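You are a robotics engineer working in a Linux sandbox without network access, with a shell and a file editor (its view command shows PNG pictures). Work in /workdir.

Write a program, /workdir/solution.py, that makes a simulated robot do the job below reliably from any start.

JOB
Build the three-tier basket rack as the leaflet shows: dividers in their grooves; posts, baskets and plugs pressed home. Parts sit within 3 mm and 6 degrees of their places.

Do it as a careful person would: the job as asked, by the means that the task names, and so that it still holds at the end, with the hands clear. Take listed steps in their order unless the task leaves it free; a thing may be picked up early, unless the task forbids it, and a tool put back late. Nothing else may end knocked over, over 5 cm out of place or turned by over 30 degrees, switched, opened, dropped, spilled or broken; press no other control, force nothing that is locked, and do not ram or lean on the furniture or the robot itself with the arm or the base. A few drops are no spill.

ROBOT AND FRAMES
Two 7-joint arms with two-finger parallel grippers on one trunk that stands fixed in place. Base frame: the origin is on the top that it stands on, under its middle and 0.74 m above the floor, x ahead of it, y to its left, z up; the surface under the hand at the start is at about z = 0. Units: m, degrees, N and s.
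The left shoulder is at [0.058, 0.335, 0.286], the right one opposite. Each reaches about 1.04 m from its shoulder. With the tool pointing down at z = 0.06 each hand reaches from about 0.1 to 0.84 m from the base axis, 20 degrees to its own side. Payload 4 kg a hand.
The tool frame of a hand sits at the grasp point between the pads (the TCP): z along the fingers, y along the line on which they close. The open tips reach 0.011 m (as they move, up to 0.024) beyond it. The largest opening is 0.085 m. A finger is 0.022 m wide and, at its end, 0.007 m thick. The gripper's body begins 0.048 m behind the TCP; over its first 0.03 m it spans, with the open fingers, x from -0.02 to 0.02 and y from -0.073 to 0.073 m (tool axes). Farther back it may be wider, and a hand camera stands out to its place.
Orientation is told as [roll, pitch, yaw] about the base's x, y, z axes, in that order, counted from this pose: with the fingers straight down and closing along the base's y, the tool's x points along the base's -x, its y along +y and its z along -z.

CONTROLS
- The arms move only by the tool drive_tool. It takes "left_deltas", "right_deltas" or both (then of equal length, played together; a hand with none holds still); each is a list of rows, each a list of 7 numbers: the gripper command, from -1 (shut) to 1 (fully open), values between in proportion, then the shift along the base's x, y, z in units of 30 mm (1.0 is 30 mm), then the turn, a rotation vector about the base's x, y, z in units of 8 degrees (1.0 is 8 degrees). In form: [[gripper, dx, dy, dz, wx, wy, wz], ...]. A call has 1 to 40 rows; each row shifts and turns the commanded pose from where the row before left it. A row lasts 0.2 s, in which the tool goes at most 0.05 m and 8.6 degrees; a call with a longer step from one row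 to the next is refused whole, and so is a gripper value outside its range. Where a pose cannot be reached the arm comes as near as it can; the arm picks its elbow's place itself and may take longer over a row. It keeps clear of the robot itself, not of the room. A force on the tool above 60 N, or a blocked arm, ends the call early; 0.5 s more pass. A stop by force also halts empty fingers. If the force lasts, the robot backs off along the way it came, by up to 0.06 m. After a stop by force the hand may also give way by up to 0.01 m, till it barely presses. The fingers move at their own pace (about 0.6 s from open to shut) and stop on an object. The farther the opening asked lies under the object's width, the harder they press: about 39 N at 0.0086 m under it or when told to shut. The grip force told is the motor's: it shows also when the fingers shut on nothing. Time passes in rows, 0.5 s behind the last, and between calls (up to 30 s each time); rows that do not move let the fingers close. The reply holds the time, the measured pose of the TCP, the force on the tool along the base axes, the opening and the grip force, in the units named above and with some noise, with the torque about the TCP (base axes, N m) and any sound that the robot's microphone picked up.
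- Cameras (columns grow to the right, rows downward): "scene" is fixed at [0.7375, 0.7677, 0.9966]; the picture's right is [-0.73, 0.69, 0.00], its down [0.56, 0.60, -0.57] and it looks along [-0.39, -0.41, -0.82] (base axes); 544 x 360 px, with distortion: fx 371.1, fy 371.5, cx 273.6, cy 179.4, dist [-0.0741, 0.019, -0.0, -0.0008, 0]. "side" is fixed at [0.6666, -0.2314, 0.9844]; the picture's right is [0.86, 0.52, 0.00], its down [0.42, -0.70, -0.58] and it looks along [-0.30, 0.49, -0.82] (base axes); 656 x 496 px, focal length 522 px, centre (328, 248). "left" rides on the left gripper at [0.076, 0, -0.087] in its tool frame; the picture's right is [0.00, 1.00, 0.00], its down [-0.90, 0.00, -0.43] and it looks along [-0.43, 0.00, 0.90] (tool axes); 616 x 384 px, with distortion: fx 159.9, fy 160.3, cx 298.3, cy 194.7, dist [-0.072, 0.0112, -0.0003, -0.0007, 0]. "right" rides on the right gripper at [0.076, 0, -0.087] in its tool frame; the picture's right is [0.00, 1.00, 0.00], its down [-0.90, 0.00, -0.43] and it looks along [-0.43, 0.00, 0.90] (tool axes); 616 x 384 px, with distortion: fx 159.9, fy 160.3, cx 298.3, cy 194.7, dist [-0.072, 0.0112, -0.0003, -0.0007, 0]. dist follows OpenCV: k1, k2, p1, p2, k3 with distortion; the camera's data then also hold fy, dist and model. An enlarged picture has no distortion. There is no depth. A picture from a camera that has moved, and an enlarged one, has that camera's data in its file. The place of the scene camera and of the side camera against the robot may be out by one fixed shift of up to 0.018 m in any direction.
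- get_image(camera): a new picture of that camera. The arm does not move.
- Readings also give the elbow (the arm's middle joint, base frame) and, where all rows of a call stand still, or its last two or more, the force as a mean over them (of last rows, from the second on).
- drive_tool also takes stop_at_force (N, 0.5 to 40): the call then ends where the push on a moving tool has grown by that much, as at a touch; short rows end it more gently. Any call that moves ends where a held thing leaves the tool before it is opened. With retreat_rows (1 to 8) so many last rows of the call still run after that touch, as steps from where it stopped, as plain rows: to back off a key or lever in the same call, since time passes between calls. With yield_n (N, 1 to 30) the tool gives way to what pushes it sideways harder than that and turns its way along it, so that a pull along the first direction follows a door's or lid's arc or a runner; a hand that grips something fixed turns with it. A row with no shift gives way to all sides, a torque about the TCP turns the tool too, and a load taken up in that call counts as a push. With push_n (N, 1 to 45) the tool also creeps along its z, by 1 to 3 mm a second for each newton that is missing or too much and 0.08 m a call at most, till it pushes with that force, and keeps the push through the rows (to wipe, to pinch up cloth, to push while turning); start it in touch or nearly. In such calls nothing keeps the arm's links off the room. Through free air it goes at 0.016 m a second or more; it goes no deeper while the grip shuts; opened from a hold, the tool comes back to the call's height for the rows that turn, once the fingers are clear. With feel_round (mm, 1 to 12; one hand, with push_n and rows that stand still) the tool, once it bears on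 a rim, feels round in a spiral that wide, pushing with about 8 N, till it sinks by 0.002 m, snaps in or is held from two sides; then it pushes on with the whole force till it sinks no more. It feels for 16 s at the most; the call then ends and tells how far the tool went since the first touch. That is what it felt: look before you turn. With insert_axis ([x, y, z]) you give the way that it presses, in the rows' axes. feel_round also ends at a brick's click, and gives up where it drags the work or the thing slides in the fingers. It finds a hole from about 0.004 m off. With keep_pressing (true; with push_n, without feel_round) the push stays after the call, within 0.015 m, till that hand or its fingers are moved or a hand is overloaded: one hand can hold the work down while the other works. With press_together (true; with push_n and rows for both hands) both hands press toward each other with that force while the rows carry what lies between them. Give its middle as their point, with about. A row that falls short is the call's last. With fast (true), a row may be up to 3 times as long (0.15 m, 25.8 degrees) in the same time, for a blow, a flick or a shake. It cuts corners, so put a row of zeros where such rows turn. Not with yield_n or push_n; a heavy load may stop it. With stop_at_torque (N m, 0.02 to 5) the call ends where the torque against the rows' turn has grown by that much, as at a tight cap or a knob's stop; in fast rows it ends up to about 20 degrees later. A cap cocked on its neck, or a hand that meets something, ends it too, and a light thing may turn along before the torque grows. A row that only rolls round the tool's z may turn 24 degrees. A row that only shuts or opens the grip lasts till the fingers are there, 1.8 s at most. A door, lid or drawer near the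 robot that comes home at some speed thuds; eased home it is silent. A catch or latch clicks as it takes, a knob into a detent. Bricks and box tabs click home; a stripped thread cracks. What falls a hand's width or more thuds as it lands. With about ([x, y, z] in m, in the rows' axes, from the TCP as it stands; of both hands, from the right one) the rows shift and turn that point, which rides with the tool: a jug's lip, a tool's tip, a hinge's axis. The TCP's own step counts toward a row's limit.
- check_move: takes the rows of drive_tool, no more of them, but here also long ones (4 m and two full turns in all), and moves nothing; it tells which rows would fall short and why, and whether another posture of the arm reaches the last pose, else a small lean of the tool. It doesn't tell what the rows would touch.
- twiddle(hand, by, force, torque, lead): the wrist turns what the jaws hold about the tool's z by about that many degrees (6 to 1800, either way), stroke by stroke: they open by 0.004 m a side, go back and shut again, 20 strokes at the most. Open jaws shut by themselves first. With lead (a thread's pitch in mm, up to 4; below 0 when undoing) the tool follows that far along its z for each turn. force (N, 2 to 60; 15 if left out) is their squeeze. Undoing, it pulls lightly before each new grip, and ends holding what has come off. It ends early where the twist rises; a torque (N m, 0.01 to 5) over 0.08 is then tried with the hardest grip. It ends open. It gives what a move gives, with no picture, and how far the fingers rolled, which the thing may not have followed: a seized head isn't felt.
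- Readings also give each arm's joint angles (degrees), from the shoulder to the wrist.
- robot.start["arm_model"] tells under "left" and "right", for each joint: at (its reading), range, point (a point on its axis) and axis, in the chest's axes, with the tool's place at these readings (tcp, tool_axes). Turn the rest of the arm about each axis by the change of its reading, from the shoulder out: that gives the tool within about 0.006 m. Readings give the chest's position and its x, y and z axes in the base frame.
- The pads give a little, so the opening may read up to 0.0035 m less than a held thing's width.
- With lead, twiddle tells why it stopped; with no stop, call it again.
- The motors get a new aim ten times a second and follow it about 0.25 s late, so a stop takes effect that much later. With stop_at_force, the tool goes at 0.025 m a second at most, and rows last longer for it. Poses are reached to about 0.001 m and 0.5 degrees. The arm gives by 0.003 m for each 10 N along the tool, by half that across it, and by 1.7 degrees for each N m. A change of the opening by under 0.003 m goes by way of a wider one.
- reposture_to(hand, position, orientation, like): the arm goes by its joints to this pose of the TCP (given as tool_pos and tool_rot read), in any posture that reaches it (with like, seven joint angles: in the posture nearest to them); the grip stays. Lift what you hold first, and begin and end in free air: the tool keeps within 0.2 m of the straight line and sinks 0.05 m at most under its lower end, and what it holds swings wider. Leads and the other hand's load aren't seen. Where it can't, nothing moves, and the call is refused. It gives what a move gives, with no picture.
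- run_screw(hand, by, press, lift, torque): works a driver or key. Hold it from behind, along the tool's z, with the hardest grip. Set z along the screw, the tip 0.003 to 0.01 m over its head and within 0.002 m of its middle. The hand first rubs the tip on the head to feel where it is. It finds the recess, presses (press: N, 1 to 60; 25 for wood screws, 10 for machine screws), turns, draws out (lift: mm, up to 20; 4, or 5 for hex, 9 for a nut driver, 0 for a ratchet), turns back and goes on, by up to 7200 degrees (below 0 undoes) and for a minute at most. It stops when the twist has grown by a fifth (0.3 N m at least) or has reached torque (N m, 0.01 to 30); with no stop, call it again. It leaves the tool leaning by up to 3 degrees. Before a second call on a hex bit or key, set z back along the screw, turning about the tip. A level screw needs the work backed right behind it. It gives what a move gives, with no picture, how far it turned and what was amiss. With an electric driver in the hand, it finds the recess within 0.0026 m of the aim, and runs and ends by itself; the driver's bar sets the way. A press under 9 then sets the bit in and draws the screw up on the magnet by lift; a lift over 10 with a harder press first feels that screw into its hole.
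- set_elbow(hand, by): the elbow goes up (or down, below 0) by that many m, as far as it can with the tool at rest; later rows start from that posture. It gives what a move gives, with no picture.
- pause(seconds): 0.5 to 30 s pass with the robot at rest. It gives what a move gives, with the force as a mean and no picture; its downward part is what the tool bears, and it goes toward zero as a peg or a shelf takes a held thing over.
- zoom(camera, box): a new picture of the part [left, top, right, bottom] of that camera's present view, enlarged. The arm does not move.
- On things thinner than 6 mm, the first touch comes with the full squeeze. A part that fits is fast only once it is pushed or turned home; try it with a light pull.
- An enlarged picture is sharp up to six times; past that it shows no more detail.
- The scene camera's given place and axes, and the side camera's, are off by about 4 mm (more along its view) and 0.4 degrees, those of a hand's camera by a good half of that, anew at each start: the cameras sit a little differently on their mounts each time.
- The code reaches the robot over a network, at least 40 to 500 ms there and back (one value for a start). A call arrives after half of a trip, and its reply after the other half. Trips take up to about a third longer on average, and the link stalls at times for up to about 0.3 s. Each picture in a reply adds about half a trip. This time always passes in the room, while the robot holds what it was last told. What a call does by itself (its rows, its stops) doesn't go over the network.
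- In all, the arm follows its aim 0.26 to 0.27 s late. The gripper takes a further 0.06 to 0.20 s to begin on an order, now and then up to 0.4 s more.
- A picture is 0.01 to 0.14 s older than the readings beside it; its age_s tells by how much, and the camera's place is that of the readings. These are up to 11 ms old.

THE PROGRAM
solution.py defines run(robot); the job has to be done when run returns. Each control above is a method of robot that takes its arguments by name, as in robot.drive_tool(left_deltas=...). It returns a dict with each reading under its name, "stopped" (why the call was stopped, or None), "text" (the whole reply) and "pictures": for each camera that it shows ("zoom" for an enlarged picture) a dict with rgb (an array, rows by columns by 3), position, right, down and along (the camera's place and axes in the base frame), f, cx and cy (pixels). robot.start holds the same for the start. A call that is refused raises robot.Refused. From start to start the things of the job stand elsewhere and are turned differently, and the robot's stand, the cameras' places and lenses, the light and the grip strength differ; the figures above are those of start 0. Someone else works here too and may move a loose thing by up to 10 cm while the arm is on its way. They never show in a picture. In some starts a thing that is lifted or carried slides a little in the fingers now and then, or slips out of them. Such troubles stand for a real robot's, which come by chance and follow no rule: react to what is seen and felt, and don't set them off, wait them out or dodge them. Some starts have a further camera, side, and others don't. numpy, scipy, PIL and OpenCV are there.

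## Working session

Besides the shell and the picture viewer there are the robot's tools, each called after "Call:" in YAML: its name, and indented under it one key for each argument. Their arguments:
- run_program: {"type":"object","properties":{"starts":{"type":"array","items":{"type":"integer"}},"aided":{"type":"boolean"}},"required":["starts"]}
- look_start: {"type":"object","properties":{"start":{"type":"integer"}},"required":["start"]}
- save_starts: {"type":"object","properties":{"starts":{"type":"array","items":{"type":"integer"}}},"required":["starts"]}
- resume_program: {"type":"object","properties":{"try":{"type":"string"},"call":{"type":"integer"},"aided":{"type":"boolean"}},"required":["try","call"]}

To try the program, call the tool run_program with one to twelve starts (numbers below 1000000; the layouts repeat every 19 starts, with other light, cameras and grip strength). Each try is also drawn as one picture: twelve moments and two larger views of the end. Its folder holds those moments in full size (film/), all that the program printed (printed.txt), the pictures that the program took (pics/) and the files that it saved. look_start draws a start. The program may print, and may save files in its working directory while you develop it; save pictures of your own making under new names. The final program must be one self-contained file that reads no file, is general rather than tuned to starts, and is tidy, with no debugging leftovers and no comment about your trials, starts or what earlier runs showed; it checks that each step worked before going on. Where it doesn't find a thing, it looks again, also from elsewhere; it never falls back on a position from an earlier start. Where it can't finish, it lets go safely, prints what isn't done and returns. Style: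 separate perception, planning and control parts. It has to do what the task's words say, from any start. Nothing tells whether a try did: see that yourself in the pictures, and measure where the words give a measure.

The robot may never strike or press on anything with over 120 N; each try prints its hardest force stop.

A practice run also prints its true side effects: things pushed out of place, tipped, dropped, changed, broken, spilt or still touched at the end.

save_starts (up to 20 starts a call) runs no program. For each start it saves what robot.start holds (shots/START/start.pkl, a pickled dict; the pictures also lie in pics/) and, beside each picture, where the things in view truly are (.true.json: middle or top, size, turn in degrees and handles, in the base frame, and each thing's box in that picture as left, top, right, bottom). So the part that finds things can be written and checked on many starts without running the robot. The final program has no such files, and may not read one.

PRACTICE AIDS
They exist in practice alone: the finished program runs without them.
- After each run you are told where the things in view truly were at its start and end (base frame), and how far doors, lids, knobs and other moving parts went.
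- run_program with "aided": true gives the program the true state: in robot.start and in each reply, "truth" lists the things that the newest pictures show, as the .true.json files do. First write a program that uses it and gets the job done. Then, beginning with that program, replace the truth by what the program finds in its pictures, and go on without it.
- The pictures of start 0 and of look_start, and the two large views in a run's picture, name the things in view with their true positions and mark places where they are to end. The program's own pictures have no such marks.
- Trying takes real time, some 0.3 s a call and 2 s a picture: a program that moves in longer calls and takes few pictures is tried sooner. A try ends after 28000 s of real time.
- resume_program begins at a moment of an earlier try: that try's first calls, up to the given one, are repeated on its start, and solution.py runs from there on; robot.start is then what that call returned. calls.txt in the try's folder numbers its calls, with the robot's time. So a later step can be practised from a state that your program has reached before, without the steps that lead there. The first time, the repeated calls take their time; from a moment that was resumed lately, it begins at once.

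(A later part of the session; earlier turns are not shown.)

```bash
cd /workdir && cat src/40_control.py; cat dev/debug.py; cat dev/build; grep -n "^def \|^class " solution.py | sed -n 40,90p
```

```text
# ======================================================================================
# Control: the arms' moves, with what they felt and heard
# ======================================================================================

class Link:
    """Calls the robot and keeps its latest readings."""

    def __init__(self, robot):
        self.robot, self.readings = robot, dict(robot.start)

    def call(self, control, **arguments):
        try:
            reply = getattr(self.robot, control)(**arguments)
        except self.robot.Refused as refusal:
            raise Trouble(f"{control} was refused: {refusal}") from refusal
        self.readings.update(reply)
        return reply


def heard(reply, *sounds):
    lines = [line for line in reply["text"].splitlines() if "heard" in line]
    return sum(line.count(sound) for line in lines for sound in sounds)


class Arm:
    """One arm with its gripper."""

    SHIFT_UNIT, TURN_UNIT = 0.030, 8.0
    OPENINGS, COMMANDS = (0, 0.013, 0.021, 0.030, 0.042, 0.064, 0.085), (-1, -0.7, -0.5, -0.3, 0, 0.5, 1)

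    def __init__(self, link, hand, workshop):
        self.link, self.hand = link, hand
        self.linkage = Linkage(link.readings, hand)
        self.planner = Planner(self.linkage, workshop)
        self.command = 1.0
        self.load = None

    def _reading(self, name):
        return np.array(self.link.readings[f"{self.hand}_{name}"], float)

    @property
    def pose(self):
        roll, pitch, yaw = self._reading("tool_rot")
        return tool_pose(self._reading("tool_pos"), yaw, pitch, roll)

    @property
    def posture(self):
        return np.radians(self._reading("joint angles"))

    @property
    def opening(self):
        return float(self._reading("grip_width"))

    @property
    def force(self):
        return self._reading("contact_force")

    def _drive(self, steps, **options):
        rows = [[self.command, *map(float, step[:3] / self.SHIFT_UNIT), *map(float, step[3:] / self.TURN_UNIT)]
                for step in np.asarray(steps, float)]
        return self.link.call("drive_tool", **{f"{self.hand}_deltas": rows}, **options)

    def set_opening(self, opening):
        self.command = float(np.interp(opening, self.OPENINGS, self.COMMANDS))
        return self._drive(np.zeros((1, 6)))

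    def settle_at(self, pose, posture):
        """Goes by the joints to a pose close by or along a leg that is known to be clear."""
        angles = Rotation.from_matrix(pose[:3, :3] @ FINGERS_DOWN).as_euler("xyz", degrees=True)
        reply = self.link.call("reposture_to", hand=self.hand, position=pose[:3, 3].tolist(),
                               orientation=angles.tolist(), like=np.degrees(posture).tolist())
        if reply["stopped"]:
            raise Trouble(f"the {self.hand} arm was stopped: {reply['stopped']}")

    def travel(self, pose, posture=None):
        """Goes to the pose by a clear route."""
        if posture is None:
            (posture,), (slack,) = self.linkage.solve(pose, near=self.posture)
            if slack <= 0:
                raise Trouble("a pose is out of reach")
        here = self.posture
        route = self.planner.route(here, posture, self.opening, self.load)
        if route is None:
            raise Trouble(f"the {self.hand} arm has no clear route")
        stops = []
        for station in route:
            pieces = 1 + int(np.degrees(np.abs(station - here)[:6].max()) / 55)
            stops += [here + (station - here) * (i + 1) / pieces for i in range(pieces)]
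            here = station
        for stop in stops[:-1]:
            self.settle_at(self.linkage.forward(stop)[0][0], stop)
        self.settle_at(pose, posture)

    def glide(self, shift, turn=(0, 0, 0), step=0.012, **options):
        """Moves the tool in a straight line; turn is a rotation vector."""
        rows = int(np.clip(np.ceil(max(np.linalg.norm(shift) / step, np.linalg.norm(turn) / 3)), 1, 40))
        return self._drive(np.tile(np.r_[shift, turn] / rows, (rows, 1)), **options)

    def probe(self, shift, force, step=0.004):
        """Moves in a straight line until the push has grown by the force; tells whether it did."""
        return self.glide(np.asarray(shift, float), step=step, stop_at_force=force)

    def push(self, force, way=-UP, rows=6, **options):
        """Presses along the way with the force."""
        return self._drive(np.zeros((rows, 6)), push_n=force, insert_axis=list(map(float, way)), **options)


class Camera:
    """A hand's camera. It takes enlarged pictures, which have no distortion."""

    def __init__(self, link, arm):
        self.link, self.arm = link, arm
        picture = link.readings["pictures"][arm.hand]
        self.mount = np.zeros(6)
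        self.whole = View(picture, self.mount)
        self.distortion = picture.get("dist", (0, 0))[:2]
        self.lens = inverse(arm.pose) @ self.whole.told

    def view(self, points, least=1.6):
        """A picture, enlarged at least so many times, of the part of the view that holds the points."""
        local = transform(inverse(nudged(self.arm.pose @ self.lens, self.mount)), points)
        rays = np.clip(local[:, :2] / np.maximum(local[:, 2:], 0.01), -1.4, 1.4)
        square = (rays ** 2).sum(1, keepdims=True)
        pixels = rays * (1 + self.distortion[0] * square + self.distortion[1] * square ** 2) * self.whole.focal + self.whole.centre
        size = self.whole.size * np.clip((np.ptp(pixels, axis=0) / self.whole.size).max(), 1 / 6, 1 / least)
        corner = np.clip((pixels.min(0) + pixels.max(0) - size) / 2, 0, self.whole.size - size)
        reply = self.link.call("zoom", camera=self.arm.hand, box=[int(side) for side in (*corner, *(corner + size))])
        return View(reply["pictures"]["zoom"], self.mount)


class Station:
    """Both arms. One works at a time, while the other waits out of its way."""

    PARKED = {"left": tool_pose((0.37, 0.68, 0.36), -140), "right": tool_pose((0.33, -0.33, 0.38), -140)}

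    def __init__(self, robot, workshop):
        self.link = Link(robot)
        self.arms = {hand: Arm(self.link, hand, workshop) for hand in HANDS}
        self.cameras = {hand: Camera(self.link, self.arms[hand]) for hand in HANDS}
        self.parked = {hand: self.arms[hand].linkage.solve(self.PARKED[hand])[0][0] for hand in HANDS}

    def other(self, hand):
        return self.arms[HANDS[1 - HANDS.index(hand)]]

    def mind(self, hand, as_parked=False):
        """Gives the arm, with its planner told where the other one is, or will be."""
        other = self.other(hand)
        self.arms[hand].planner.other_arm = other.planner.body(
            self.parked[other.hand] if as_parked else other.posture, other.opening)
        return self.arms[hand]

    def is_parked(self, hand):
        return gap_between(self.arms[hand].pose, self.PARKED[hand]) < 0.02

    def park(self, hand):
        if not self.is_parked(hand):
            self.mind(hand).travel(self.PARKED[hand], self.parked[hand])

    def use(self, hand):
        self.park(self.other(hand).hand)
        return self.mind(hand)

    def look(self, hand, points, distance, slant=15, bearing=None, wrist=None):
        """Moves the hand's camera to face the points, and takes their picture; None where it can't."""
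        arm, camera = self.mind(hand), self.cameras[hand]
        plan = plan_look(arm.planner, arm.posture, camera.lens, np.mean(points, 0), distance, slant, bearing,
                         arm.opening, arm.load, wrist)
        if plan is None:
            return None
        arm.travel(*plan)
        return camera.view(points)




# ---------------------------------------------------------------- development only
import builtins, pickle, time as _time
np.set_printoptions(suppress=True, precision=4, linewidth=200)
_log = open('log.txt', 'w')
def log(*a): builtins.print(*a, file=_log, flush=True)
STARTS={(0.338, 0.5): 0, (0.391, 0.427): 1, (0.431, 0.456): 2, (0.375, 0.461): 3, (0.409, 0.575): 4, (0.365, 0.548): 5, (0.395, 0.433): 6, (0.212, 0.78): 7, (0.475, 0.599): 8, (0.37, 0.506): 9, (0.388, 0.468): 10, (0.393, 0.427): 11, (0.369, 0.507): 12, (0.463, 0.523): 13, (0.446, 0.559): 14, (0.453, 0.53): 15, (0.414, 0.628): 16, (0.411, 0.474): 17, (0.382, 0.461): 18, (0.442, 0.609): 19}
def start_no(robot):
    p=robot.start['left_tool_pos']
    return min(STARTS.items(),key=lambda kv:abs(kv[0][0]-p[0])+abs(kv[0][1]-p[1]))[1]
_call = Link.call
_n = [0]
_keys = set()
_tag = ['']
_truth = []
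def _moved(r):
    T = r.get('truth') or []
    if not _truth: _truth.extend(T); return
    for t in T:
        c = np.array(t['centre']); same = [u for u in _truth if u['name'] == t['name']]
        u = min(same, key=lambda u: np.linalg.norm(c - u['centre'])) if same else None
        if u is None or np.linalg.norm(c - u['centre']) > 0.0015 or abs(t['tilt'] - u['tilt']) > 1:
            log('      TRUE', t['name'], t['centre'], 'yaw', t['yaw'], 'tilt', t['tilt']); _truth.append(t)
def ps(P): return f'{(P[:3,3]*1000).round(1)} {Rotation.from_matrix(P[:3,:3]).as_euler("xyz",degrees=True).round(2)}'
def _logged(self, control, **a):
    _n[0] += 1
    try:
        r = _call(self, control, **a)
    except Trouble as e:
        log(f'#{_n[0]} {control} REFUSED', str(e)[:300]); raise
    if control in ('zoom', 'get_image'):
        for k, p in r['pictures'].items():
            q = dict(p); q['readings'] = {k: v for k, v in self.readings.items() if k.startswith(('left_', 'right_', 'truth'))}; q['camera'] = a['camera']
            q['rgb'] = None; q['tag'] = _tag[0]
            cv2.imwrite(f'c{_n[0]:04d}.png', p['rgb'][:, :, ::-1]); pickle.dump(q, open(f'c{_n[0]:04d}.pkl', 'wb'))
        log(f'#{_n[0]} {control}', a, _tag[0]); _tag[0] = ''; _moved(r); return r
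    h = a.get('hand') or ('left' if 'left_deltas' in a else 'right')
    d = ''
    if control == 'drive_tool':
        rows = np.array(a[h + '_deltas']); d = f'g={rows[-1,0]:.2f} d={(rows[:,1:4].sum(0)*30).round(1)} n={len(rows)} ' + str({k: v for k, v in a.items() if 'deltas' not in k})
    if control == 'reposture_to':
        d = f"err={((np.array(r[h+'_tool_pos'])-a['position'])*1000).round(1)} dq={np.abs(np.array(r[h+'_joint angles'])-a['like']).max():.1f}"
    log(f"#{_n[0]} t={r['t']:.1f} {h[0]} {control[:5]} {d} -> {r[h+'_tool_pos']} {r[h+'_tool_rot']} F{r[h+'_contact_force']} T{r[h+'_ft_torque']} w={r[h+'_grip_width']}", 'STOP:' + str(r['stopped'])[:60] if r['stopped'] else '')
    for l in r['text'].split('\n'):
        if not l.startswith(('t:', 'left_', 'right_', 'chest')) and 'allow a turn' not in l and 'as much as was asked' not in l and l.strip(): log('      >>', l[:330])
    return r
Link.call = _logged
#!/bin/bash
# dev/build            -> final file;   dev/build extra.py ... -> with debug and extras appended
cd /workdir
if [ $# -eq 0 ]; then cat src/*.py > solution.py; else cat src/*.py dev/debug.py "$@" > solution.py; fi
python -c "import ast;ast.parse(open('solution.py').read())" && wc -l solution.py
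512:class Planner:
632:class Hold:
640:def holds_for(kind):
653:def symmetries_of(kind):
661:class Transfer:
672:def margin_cost(margins):
676:def plan_transfer(planner, hand, posture, part, seats, receivers):
697:def plan_reach(planner, posture, goals, costs, retreat, opening, touching=()):
705:def plan_look(planner, posture, lens, target, distance, slant, bearing, opening, load=None, wrist=None):
733:class Link:
748:def heard(reply, *sounds):
753:class Arm:
836:class Camera:
859:class Station:
908:def log(*a): builtins.print(*a, file=_log, flush=True)
910:def start_no(robot):
918:def _moved(r):
926:def ps(P): return f'{(P[:3,3]*1000).round(1)} {Rotation.from_matrix(P[:3,:3]).as_euler("xyz",degrees=True).round(2)}'
927:def _logged(self, control, **a):
950:def box(c, h): return np.array(c) + lattice((-1, 1), (-1, 1), (-1, 1)) * h
951:class Exp:
1093:def run(robot):
```

```bash
cd /workdir && sed -n 630,704p solution.py; cat dev/e2.py; cat dev/fake.py dev/fake2.py dev/off.py
```

```text
@dataclass
class Hold:
    """A way to hold a part: the tool's pose in the part's frame, and the opening to come with."""
    pose: np.ndarray
    opening: float
    width: float
    cost: float


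def holds_for(kind):
    pitches = (0, -10, 10, -18, 18, -25, 25, -32, 32)
    if kind == "post":
        return [Hold(tool_pose((0, 0, -0.021), 0, pitch), 0.031, 0.017, abs(pitch) / 25) for pitch in pitches]
    if kind == "divider":
        return [Hold(tool_pose((0, 0, -0.001), 0, pitch), 0.022, 0.0025, abs(pitch) / 25) for pitch in pitches]
    if kind == "plug":
        return [Hold(tool_pose((0, 0, -0.011), 0, pitch) @ pose_of((0, 0, -0.024)), 0.042, 0.020, abs(pitch) / 12)
                for pitch in pitches]
    return [Hold(tool_pose((0, 0.0660, -0.010), yaw, pitch), 0.044, 0.0245, abs(pitch) / 12)
            for yaw in (0, 180) for pitch in pitches[:7]]


def symmetries_of(kind):
    return np.array([level_pose((0, 0, 0), yaw) for yaw in range(0, 360, 15 if kind in ("post", "plug") else 180)])


HOVER = {"post": 0.072, "divider": 0.060, "plug": 0.050, "basket": 0.065}


@dataclass
class Transfer:
    """How one arm takes a part to its seat: the part's frames at both ends, turned to suit the hold."""
    hand: str
    hold: Hold
    pick_turn: np.ndarray
    pick_posture: np.ndarray
    seat: np.ndarray
    seat_posture: np.ndarray
    cost: float


def margin_cost(margins):
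    return np.where(margins > 0.0015, 4.0 * (1 - np.minimum(margins, 0.016) / 0.016) ** 2, np.inf)


def plan_transfer(planner, hand, posture, part, seats, receivers):
    """The cheapest hold and postures for this arm, or None."""
    turns, rise = symmetries_of(part.kind), HOVER[part.kind] * UP
    targets = np.concatenate([seat @ turns for seat in seats])
    best = None
    for hold in holds_for(part.kind):
        if best and best.cost < hold.cost + 1.0:
            continue
        load = Load(part, inverse(hold.pose))
        at_seat, seat_margin = planner.rate_approaches(targets @ hold.pose, rise, hold.width, load, receivers, hold.opening)
        if seat_margin.max() <= 0:
            continue
        at_part, part_margin = planner.rate_approaches(part.pose @ turns @ hold.pose, rise, hold.opening, None, [part])
        cost = (hold.cost + (margin_cost(part_margin) + 0.3 * np.abs(at_part - posture).max(1))[:, None]
                + margin_cost(seat_margin) + 0.4 * np.abs(at_part[:, None] - at_seat).max(2))
        i, j = np.unravel_index(np.argmin(cost), cost.shape)
        if np.isfinite(cost[i, j]) and (best is None or cost[i, j] < best.cost):
            best = Transfer(hand, hold, turns[i], at_part[i], targets[j], at_seat[j], cost[i, j])
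    return best


def plan_reach(planner, posture, goals, costs, retreat, opening, touching=()):
    """The cheapest of the tool poses that the empty hand reaches: (cost, pose, posture at the retreat), or None."""
    postures, margins = planner.rate_approaches(goals, retreat, opening, None, touching)
    cost = costs + margin_cost(margins) + 0.5 * np.abs(postures - posture).max(1)
    i = np.argmin(cost)
    return (cost[i], goals[i], postures[i]) if np.isfinite(cost[i]) else None


def box(c, h): return np.array(c) + lattice((-1, 1), (-1, 1), (-1, 1)) * h
class Exp:
    def __init__(s, robot):
        s.W = Workshop(); s.n = start_no(robot)
        s.W.fixtures = [(pose_of((0.3, 0.3, -0.05)), (1, 1.5, 0.05), 0), (pose_of((0, 0, 0.5)), (0.01, 0.01, 0.5), 0.05),
                  (pose_of((0.035, 0.61, 0.14), turned('y', -25)), (0.01, 0.22, 0.16), 0)]
        s.S = Station(robot, s.W); s.link = s.S.link; s.arms = s.S.arms; s.cams = s.S.cameras
        s.known = {}
        s.note(robot.start)
    def note(s, r):
        for t in r.get('truth', []): s.known[(t['name'], tuple(t['centre']))] = t
    def view(s, h, pts, tag, least=1.6):
        _tag[0] = tag; return s.cams[h].view(pts, least)
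    def true(s, kind, near):
        T = [t for t in s.link.readings.get('truth', []) if kind in t['name']]
        return min(T, key=lambda t: np.linalg.norm(np.array(t['centre'][:2]) - near[:2])) if T else None
    def survey(s):
        guard = (pose_of((0.32, 0.3, 0.06)), (0.25, 0.55, 0.06), 0); s.W.fixtures.append(guard); V = []
        for h, p in (('left', (0.33, 0.52, 0.33)), ('right', (0.33, 0.0, 0.33))):
            a = s.S.mind(h); P = tool_pose(p, 180); a.travel(P, a.linkage.solve(P)[0][0])
        for h, y in (('left', 0.52), ('right', 0.0)):
            V.append(s.view(h, box((0.32, y, 0.03), (0.2, 0.3, 0)), 'survey', 2)); s.note(s.link.readings)
            V.append(s.view(h, box((0.40, y, 0.03), (0.1, 0.2, 0)), 'survey3', 2)); s.note(s.link.readings)
        s.W.fixtures.pop(); s.B = {}
        for c, top in (('blue', 0.072), ('pink', 0.06), ('yellow', 0.06)):
            G = [(g, v) for v in V for g in basket_outlines(v, c, top)]; R = [sight_basket(v, c, g) for g, v in G]
            log(c, [(ps(g), r and (len(r.holes), ps(r.pose))) for (g, v), r in zip(G, R)])
            ok = [r.pose for r in R if r] + [g for g, v in G]
            s.B[c] = Part('basket', ok[0], c, c == 'blue')
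        s.W.parts = list(s.B.values())
        for (name, c), t in sorted(s.known.items(), key=lambda kv: (kv[0][1][0], -kv[0][1][1] if 'post' in kv[0][0] else kv[0][1][1])):
            for k in ('post', 'divider', 'plug'):
                if k in name: s.W.parts.append(Part(k, level_pose((*c[:2], t['foot_top_z'][1]))))
        blue = s.B['blue']; G = []
        for h in ('right', 'left'):
            s.S.use(h)
            for wrist, d, slant in ((-100, 0.20, 10), (-30, 0.27, 45), (35, 0.32, 8), (100, 0.22, 30)):
                _tag[0] = 'calib'; v = s.S.look(h, transform(blue.pose, BASKET_HULL), d, slant, wrist=wrist)
                r = v and sight_basket(v, 'blue', blue.pose, FREE); log('  calib', r and (len(r.holes), ps(r.pose)))
                if r: G.append(r)
        blue.pose = calibrate(G, [s.cams[h].mount for h in HANDS])
        log('CALIB', ps(blue.pose), [np.r_[s.cams[h].mount[:3] * 1000, np.degrees(s.cams[h].mount[3:])].round(2) for h in HANDS])
        pickle.dump({h: s.cams[h].mount for h in HANDS}, open('mounts.pk', 'wb'))
    def remeasure(s, h, b, tag='recv'):
        r = sight_basket(s.view(h, transform(b.pose, HOLES), tag, 2), b.colour, b.pose)
        log('  RECV', b.colour, r and (len(r.holes), ps(r.pose)))
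        if r: b.pose = r.pose
    def goto(s, a, p): a.settle_at(p, a.linkage.solve(p, near=a.posture)[0][0])
    def fetch(s, part, base, offs, recv, hands=HANDS):
        for attempt in range(3):
            seats = [base.pose @ o for o in offs]
            plans = [p for h in hands for p in [plan_transfer(s.S.mind(h, True).planner, h, s.arms[h].posture, part, seats, recv)] if p]
            T = min(plans, key=lambda p: p.cost + (0.6 if s.S.is_parked(p.hand) else 0)); T.local = inverse(base.pose) @ T.seat
            log('=== PLAN', part.kind, part.pose[:3, 3], '->', T.seat[:3, 3], T.hand, round(T.hold.cost, 2))
            a = s.S.use(T.hand); H = HOVER[part.kind]
            a.set_opening(T.hold.opening)
            a.travel(shifted(part.pose @ T.pick_turn @ T.hold.pose, H * UP), T.pick_posture)
            if part.kind == 'basket':
                old = part.pose; s.remeasure(a.hand, part, 'hover_basket')
                s.goto(a, shifted(part.pose @ T.pick_turn @ T.hold.pose, H * UP)); break
            s.view(a.hand, transform(part.pose, box((0, 0, -0.015), (0.07, 0.07, 0.015) if part.kind == 'divider' else (0.035, 0.035, 0.015))), 'hover_' + part.kind)
            t = s.true(part.kind, part.pose[:3, 3]); d = np.linalg.norm(np.array(t['centre'][:2]) - part.pose[:2, 3]) if t else 1
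            if d < 0.003: break
            log('  MOVED', t); s.view(a.hand, box(part.pose[:3, 3], (0.12, 0.12, 0)), 'wide'); t = s.true(part.kind, part.pose[:3, 3]); part.pose = level_pose((*t['centre'][:2], t['foot_top_z'][1]))
        a.probe(-H * UP, 6)
        if part.kind == 'plug': s.view(a.hand, transform(part.pose, box((0, 0, -0.01), (0.025, 0.025, 0.015))), 'down_plug')
        a.set_opening(0)
        a.load = Load(part, inverse(T.hold.pose))
        a.glide(H * UP, step=0.008)
        if part.kind != 'post' or s.k == 0: s.inhand(a, 'lifted_')
        a.travel(shifted(T.seat @ T.hold.pose, H * UP), T.seat_posture)
        if part.kind != 'basket': s.remeasure(a.hand, base)
        T.seat = base.pose @ T.local
        return a, T
    def inhand(s, a, tag):
        part = a.load.part; P = a.pose @ a.load.pose
        log('  EXPECT', part.kind, ps(P @ pose_of((0, 0, -{'post': 0.0525, 'plug': 0.0115, 'divider': 0.0245, 'basket': 0.024}[part.kind]))))
        pts = {'post': box((0, 0, -0.075), (0.015, 0.015, 0.04)), 'plug': box((0, 0, -0.01), (0.015, 0.015, 0.015)), 'divider': box((0, 0, -0.025), (0.07, 0.01, 0.025)), 'basket': HOLES}[part.kind]
        v = s.view(a.hand, transform(P, pts), tag + part.kind)
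        pickle.dump(P, open(f'c{_n[0]:04d}.exp', 'wb'))
        if part.kind == 'basket':
            r = sight_basket(v, part.colour, P, FREE); log('  INHAND', r and (len(r.holes), ps(inverse(P) @ r.pose)))
            if r: a.load.pose = inverse(a.pose) @ r.pose
    def near(s, a, T, dz, off=(0, 0, 0)): s.goto(a, shifted(T.seat @ inverse(a.load.pose), dz * UP + off))
    def depth(s, a, T): d = (a.pose @ a.load.pose)[:3, 3] - T.seat[:3, 3]; log('   above seat mm', (d * 1000).round(1)); return d[2]
    def leave(s, a, T, part):
        a.set_opening(T.hold.opening); a.load = None; part.pose = T.seat; part.fitted = True
        a.glide(HOVER[part.kind] * UP)
    def posts_below(s, b): return [p for p in s.W.parts if p.kind == 'post' and p.fitted and p.pose[2, 3] < b.pose[2, 3]]
    def divider(s, basket, x):
        part = s.W.loose('divider')[0]
        a, T = s.fetch(part, basket, [level_pose((x, 0, 0.004), 90)], [basket], ['left'])
        s.inhand(a, 'held_'); P = a.pose @ a.load.pose
        _tag[0] = 'observe'; s.S.look('right', transform(P, box((0, 0, -0.025), (0.08, 0.01, 0.035))), 0.38, 60, -70); pickle.dump(P, open(f'c{_n[0]:04d}.exp', 'wb')); s.S.mind('left')
        s.near(a, T, 0.04)
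        a.probe(-0.046 * UP, 5); s.depth(a, T)
        s.leave(a, T, part); s.view('left', transform(part.pose, box((0, 0, -0.025), (0.08, 0.02, 0.03))), 'after_divider'); s.view('right', transform(part.pose, box((0, 0, -0.025), (0.08, 0.02, 0.03))), 'observe_after')
    def post(s, basket, k):
        part = s.W.loose('post')[0]; s.k = k
        a, T = s.fetch(part, basket, [pose_of(SOCKETS[k] + (0, 0, TIER - SPIGOT))], [basket] + s.posts_below(basket))
        s.inhand(a, 'held_')
        s.near(a, T, 0.02)
        a.probe(-0.024 * UP, 4)
        if s.depth(a, T) > 0.010: a.push(12, feel_round=5)
        else: a.push(14)
        s.depth(a, T); s.leave(a, T, part)
        s.view(a.hand, transform(part.pose, box((0, 0, -0.04), (0.025, 0.025, 0.05))), 'after_post')
    def basket(s, part, below):
        posts = [p for p in s.W.parts if p.kind == 'post' and p.fitted]
        s.remeasure(s.last, below)
        a, T = s.fetch(part, below, [pose_of((0, 0, TIER))], posts + [below])
        s.inhand(a, 'held_'); s.near(a, T, 0.025); s.inhand(a, 'near_')
        for off in (((0.004, 0, 0), (0.003, 0, 0), (0.002, 0, 0)), ((-0.004, 0, 0), (-0.003, 0, 0), (-0.002, 0, 0)), ((0, 0.003, 0), (0, 0.002, 0)), ((0, -0.003, 0), (0, -0.002, 0)), (), ())[s.n % 6] + ((0, 0, 0),):
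            s.near(a, T, 0.017, off); log('  OFFSET', off)
            a.probe(-0.021 * UP, 4); d = s.depth(a, T); s.inhand(a, 'touch_'); d = s.depth(a, T)
            if d < 0.008: break
            a.glide(0.012 * UP)
        if s.n % 2: a.push(10); s.depth(a, T); s.inhand(a, 'pushed_'); s.depth(a, T)
        s.leave(a, T, part)
        r = sight_basket(s.view(a.hand, transform(part.pose, HOLES), 'after_basket', 2), part.colour, part.pose, FREE); log('  AFTER', r and ps(inverse(T.seat) @ r.pose))
        a = s.press(transform(part.pose, (0, 0, -0.045)), (10, 20), [part], [a.hand])
        a.glide(0.06 * UP); r = sight_basket(s.view(a.hand, transform(part.pose, HOLES), 'after_basket', 2), part.colour, part.pose, FREE); log('  AFTER', r and ps(inverse(T.seat) @ r.pose))
        for k in range(4): s.press(transform(part.pose, SOCKETS[k]), (14,), [part] + posts, ['left'])
    def press(s, pt, force, touching, hands=HANDS):
        C = [(y, t) for t in (0, -12, -22) for y in range(0, 360, 30)]
        goals = np.array([tool_pose(pt, y, t) @ pose_of((0, 0, -0.024)) for y, t in C])
        plans = [(p, h) for h in hands for p in [plan_reach(s.S.mind(h, True).planner, s.arms[h].posture, goals, np.array([abs(t) / 10 for y, t in C]), 0.03 * UP, 0.0, touching)] if p]
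        (c, g, q), h = min(plans, key=lambda p: p[0][0])
        log('=== PRESS', pt, h); a = s.S.use(h)
        if a.opening > 0.003: a.set_opening(0)
        a.travel(shifted(g, 0.03 * UP), q)
        a.probe(-0.034 * UP, 3); log('   above', ((a.pose[:3, 3] - g[:3, 3]) * 1000).round(1))
        for f in force:
            a.push(f); log('   above', ((a.pose[:3, 3] - g[:3, 3]) * 1000).round(1))
        a.glide(0.035 * UP); return a
    def plug(s, basket, k):
        part = s.W.loose('plug')[0]
        a, T = s.fetch(part, basket, [pose_of(SOCKETS[k] + (0, 0, PLUG_DOME))], [basket] + s.posts_below(basket))
        s.inhand(a, 'held_'); s.near(a, T, 0.018)
        a.probe(-0.022 * UP, 4)
        if s.depth(a, T) > 0.008: a.push(12, feel_round=5)
        else: a.push(14)
        s.depth(a, T); s.leave(a, T, part); s.view(a.hand, transform(part.pose, box((0, 0, -0.01), (0.025, 0.025, 0.015))), 'after_plug')
def run(robot):
    try:
        e = Exp(robot); e.survey(); B = e.B
        e.divider(B['blue'], -0.04)
        for k in np.argsort(transform(B['blue'].pose, SOCKETS)[:, 1]): e.post(B['blue'], k)
        e.last = [h for h in HANDS if not e.S.is_parked(h)][0]
        e.basket(B['pink'], B['blue'])
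        for k in np.argsort(-transform(B['pink'].pose, SOCKETS)[:, 0])[:2]: e.plug(B['pink'], k)
    except Exception:
        import traceback; log(traceback.format_exc())
"""dry run of solution.py with an ideal robot (no physics, no pictures)"""
import sys,os,pickle,numpy as np,time,importlib.util
os.makedirs('/workdir/tmp/fake',exist_ok=True); os.chdir('/workdir/tmp/fake')
sp=importlib.util.spec_from_file_location('sol','/workdir/solution.py'); S=importlib.util.module_from_spec(sp); sys.modules['sol']=S; sp.loader.exec_module(S)
class Fake:
    class Refused(Exception): pass
    def __init__(s,n,plugs):
        s.start=pickle.load(open(f'/workdir/shots/{n}/start.pkl','rb')); s.r=dict(s.start); s.r['text']=''; s.L={h:S.Linkage(s.start,h) for h in S.HANDS}; s.plugs=plugs
        s.q={h:np.radians(s.start[h+'_joint angles']) for h in S.HANDS}
    def out(s,h):
        P=s.L[h].forward(s.q[h])[0][0]
        s.r[h+'_tool_pos']=P[:3,3].round(4).tolist(); s.r[h+'_tool_rot']=S.Rotation.from_matrix(P[:3,:3]@S.FINGERS_DOWN).as_euler('xyz',degrees=True).round(1).tolist(); s.r[h+'_joint angles']=np.degrees(s.q[h]).round(1).tolist()
        return dict(s.r,pictures={})
    def reposture_to(s,hand,position,orientation,like):
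        s.r['t']+=0.5+0.052*np.abs(np.array(like)-np.degrees(s.q[hand])).max(); s.q[hand]=np.radians(like); return s.out(hand)
    def drive_tool(s,left_deltas=None,right_deltas=None,**kw):
        h='left' if left_deltas else 'right'; rows=np.array(left_deltas or right_deltas); P=s.L[h].forward(s.q[h])[0][0]
        P[:3,3]+=rows[:,1:4].sum(0)*0.03; s.q[h]=s.L[h].solve(P,near=s.q[h])[0][0]; s.r['t']+=0.2*len(rows)+0.6
        s.r[h+'_grip_width']=float(np.interp(rows[-1,0],S.Arm.COMMANDS,S.Arm.OPENINGS)); return s.out(h)
    def zoom(s,camera,box): return dict(s.r,pictures={},truth=[dict(name='plug',centre=list(p),yaw=0,tilt=0,foot_top_z=[0,p[2]]) for p in s.plugs])
    def get_image(s,camera): return s.zoom(camera,0)
t=time.time(); S.run(Fake(int(sys.argv[1]),[(0.171,0.147,0.035),(0.488,-0.151,0.023),(0.323,0.308,0.035),(0.49,0.437,0.023)])); print('wall',time.time()-t)
"""dry run with stored survey pictures, then repeats of them"""
import sys
src=open('/workdir/dev/fake.py').read(); src=src[:src.index('t=time.time(); S.run')]; exec(src)
import cv2
n=int(sys.argv[1])
def pic(i):
    p=pickle.load(open(f'/workdir/runs/012_start{n}/c000{i}.pkl','rb')); p['rgb']=cv2.imread(f'/workdir/runs/012_start{n}/c000{i}.png')[:,:,::-1].copy(); return p
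class F2(Fake):
    k=0
    def zoom(s,camera,box):
        s.k+=1; p=pic(2+s.k if s.k<=4 else (3 if camera=='left' else 5)); return dict(s.r,pictures={'zoom':p},truth=pic(3)['readings']['truth']+pic(5)['readings']['truth'])
t=time.time(); S.run(F2(n,[])); print('wall',time.time()-t)
"""offline helpers"""
import glob,os,pickle,sys,time
exec(''.join(open(f).read() for f in sorted(glob.glob('/workdir/src/*.py'))))
sys.path.insert(0,'/workdir/tmp'); from mont import mont
np.set_printoptions(suppress=True,precision=4,linewidth=170)
def load(path,mounts=None):
    p=pickle.load(open(path+'.pkl','rb'))
    if p.get('rgb') is None: p['rgb']=cv2.imread(path+'.png')[:,:,::-1].copy()
    cam=p.get('camera') or p.get('hand')
    v=View(p,mounts[cam] if mounts and cam in mounts else np.zeros(6)); v.raw=p; v.name=os.path.basename(path); v.cam=cam; return v
def draw(v,pts,col=(255,0,0),im=None,s=2,px=False):
    if im is None: im=cv2.resize(v.rgb[:,:,::-1],None,fx=s,fy=s,interpolation=cv2.INTER_CUBIC)
    for u in (pts if px else v.project(pts)).reshape(-1,2):
        if np.abs(u).max()<5000: cv2.circle(im,(int((u[0]+.5)*s),int((u[1]+.5)*s)),1,col[::-1],-1)
    return im
def ps(P): return f'{(P[:3,3]*1000).round(1)} {Rotation.from_matrix(P[:3,:3]).as_euler("xyz",degrees=True).round(2)}'
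def tool(v,h=None):
    R=v.raw['readings']; h=h or v.cam; r,p,y=R[h+'_tool_rot']; return tool_pose(R[h+'_tool_pos'],y,p,r),R[h+'_grip_width']
def views(run,tags=None):
    out=[]
    for d in sorted(glob.glob('/workdir/runs/'+run)):
        mp=[f for f in (d+'/mounts2.pk',d+'/mounts.pk') if os.path.exists(f)]; M=pickle.load(open(mp[0],'rb')) if mp else None
        for f in sorted(glob.glob(d+'/c*.pkl')):
            if tags and pickle.load(open(f,'rb'))['tag'] not in tags: continue
            v=load(f[:-4],M); v.path=f[:-4]; v.tag=v.raw['tag']; v.run=d.split('start')[-1]; v.truth=v.raw['readings'].get('truth') or []
            for h in HANDS:
                T,w=tool(v,h)
                for c in finger_corners(w):
                    if (transform(inverse(v.pose)@T,c)[:,2]>0.02).all(): v.hide(transform(T,c))
            out.append(v)
    return out
def tpose(t):
    k=[k for k in HEIGHT if k in t['name']][0]; return level_pose(np.array(t['centre'])+(0,0,HEIGHT[k]/2),t['yaw']-90*(k=='divider'))
def show(v,kind,P,im=None,col=(255,0,0),s=2,n=200): return draw(v,outline(v,kind,P,n)[0],col,im,s)
def cropto(v,im,pts,s=2,size=(380,380),label=''):
    u=v.project(pts)*s; c=(u.min(0)+u.max(0))/2; h=max(np.ptp(u,axis=0).max()*0.6,40)
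    A=np.array([[size[0]/2/h,0,size[0]/2-c[0]*size[0]/2/h],[0,size[0]/2/h,size[1]/2-c[1]*size[0]/2/h]]); o=cv2.warpAffine(im,A,size); cv2.putText(o,label,(4,14),0,0.45,(0,0,255),1); return o
def sheet(ims,cols=4):
    ims=list(ims)
    while len(ims)%cols: ims.append(ims[0]*0)
    cv2.imwrite('/workdir/tmp/m.png',np.vstack([np.hstack(ims[i:i+cols]) for i in range(0,len(ims),cols)]))
```

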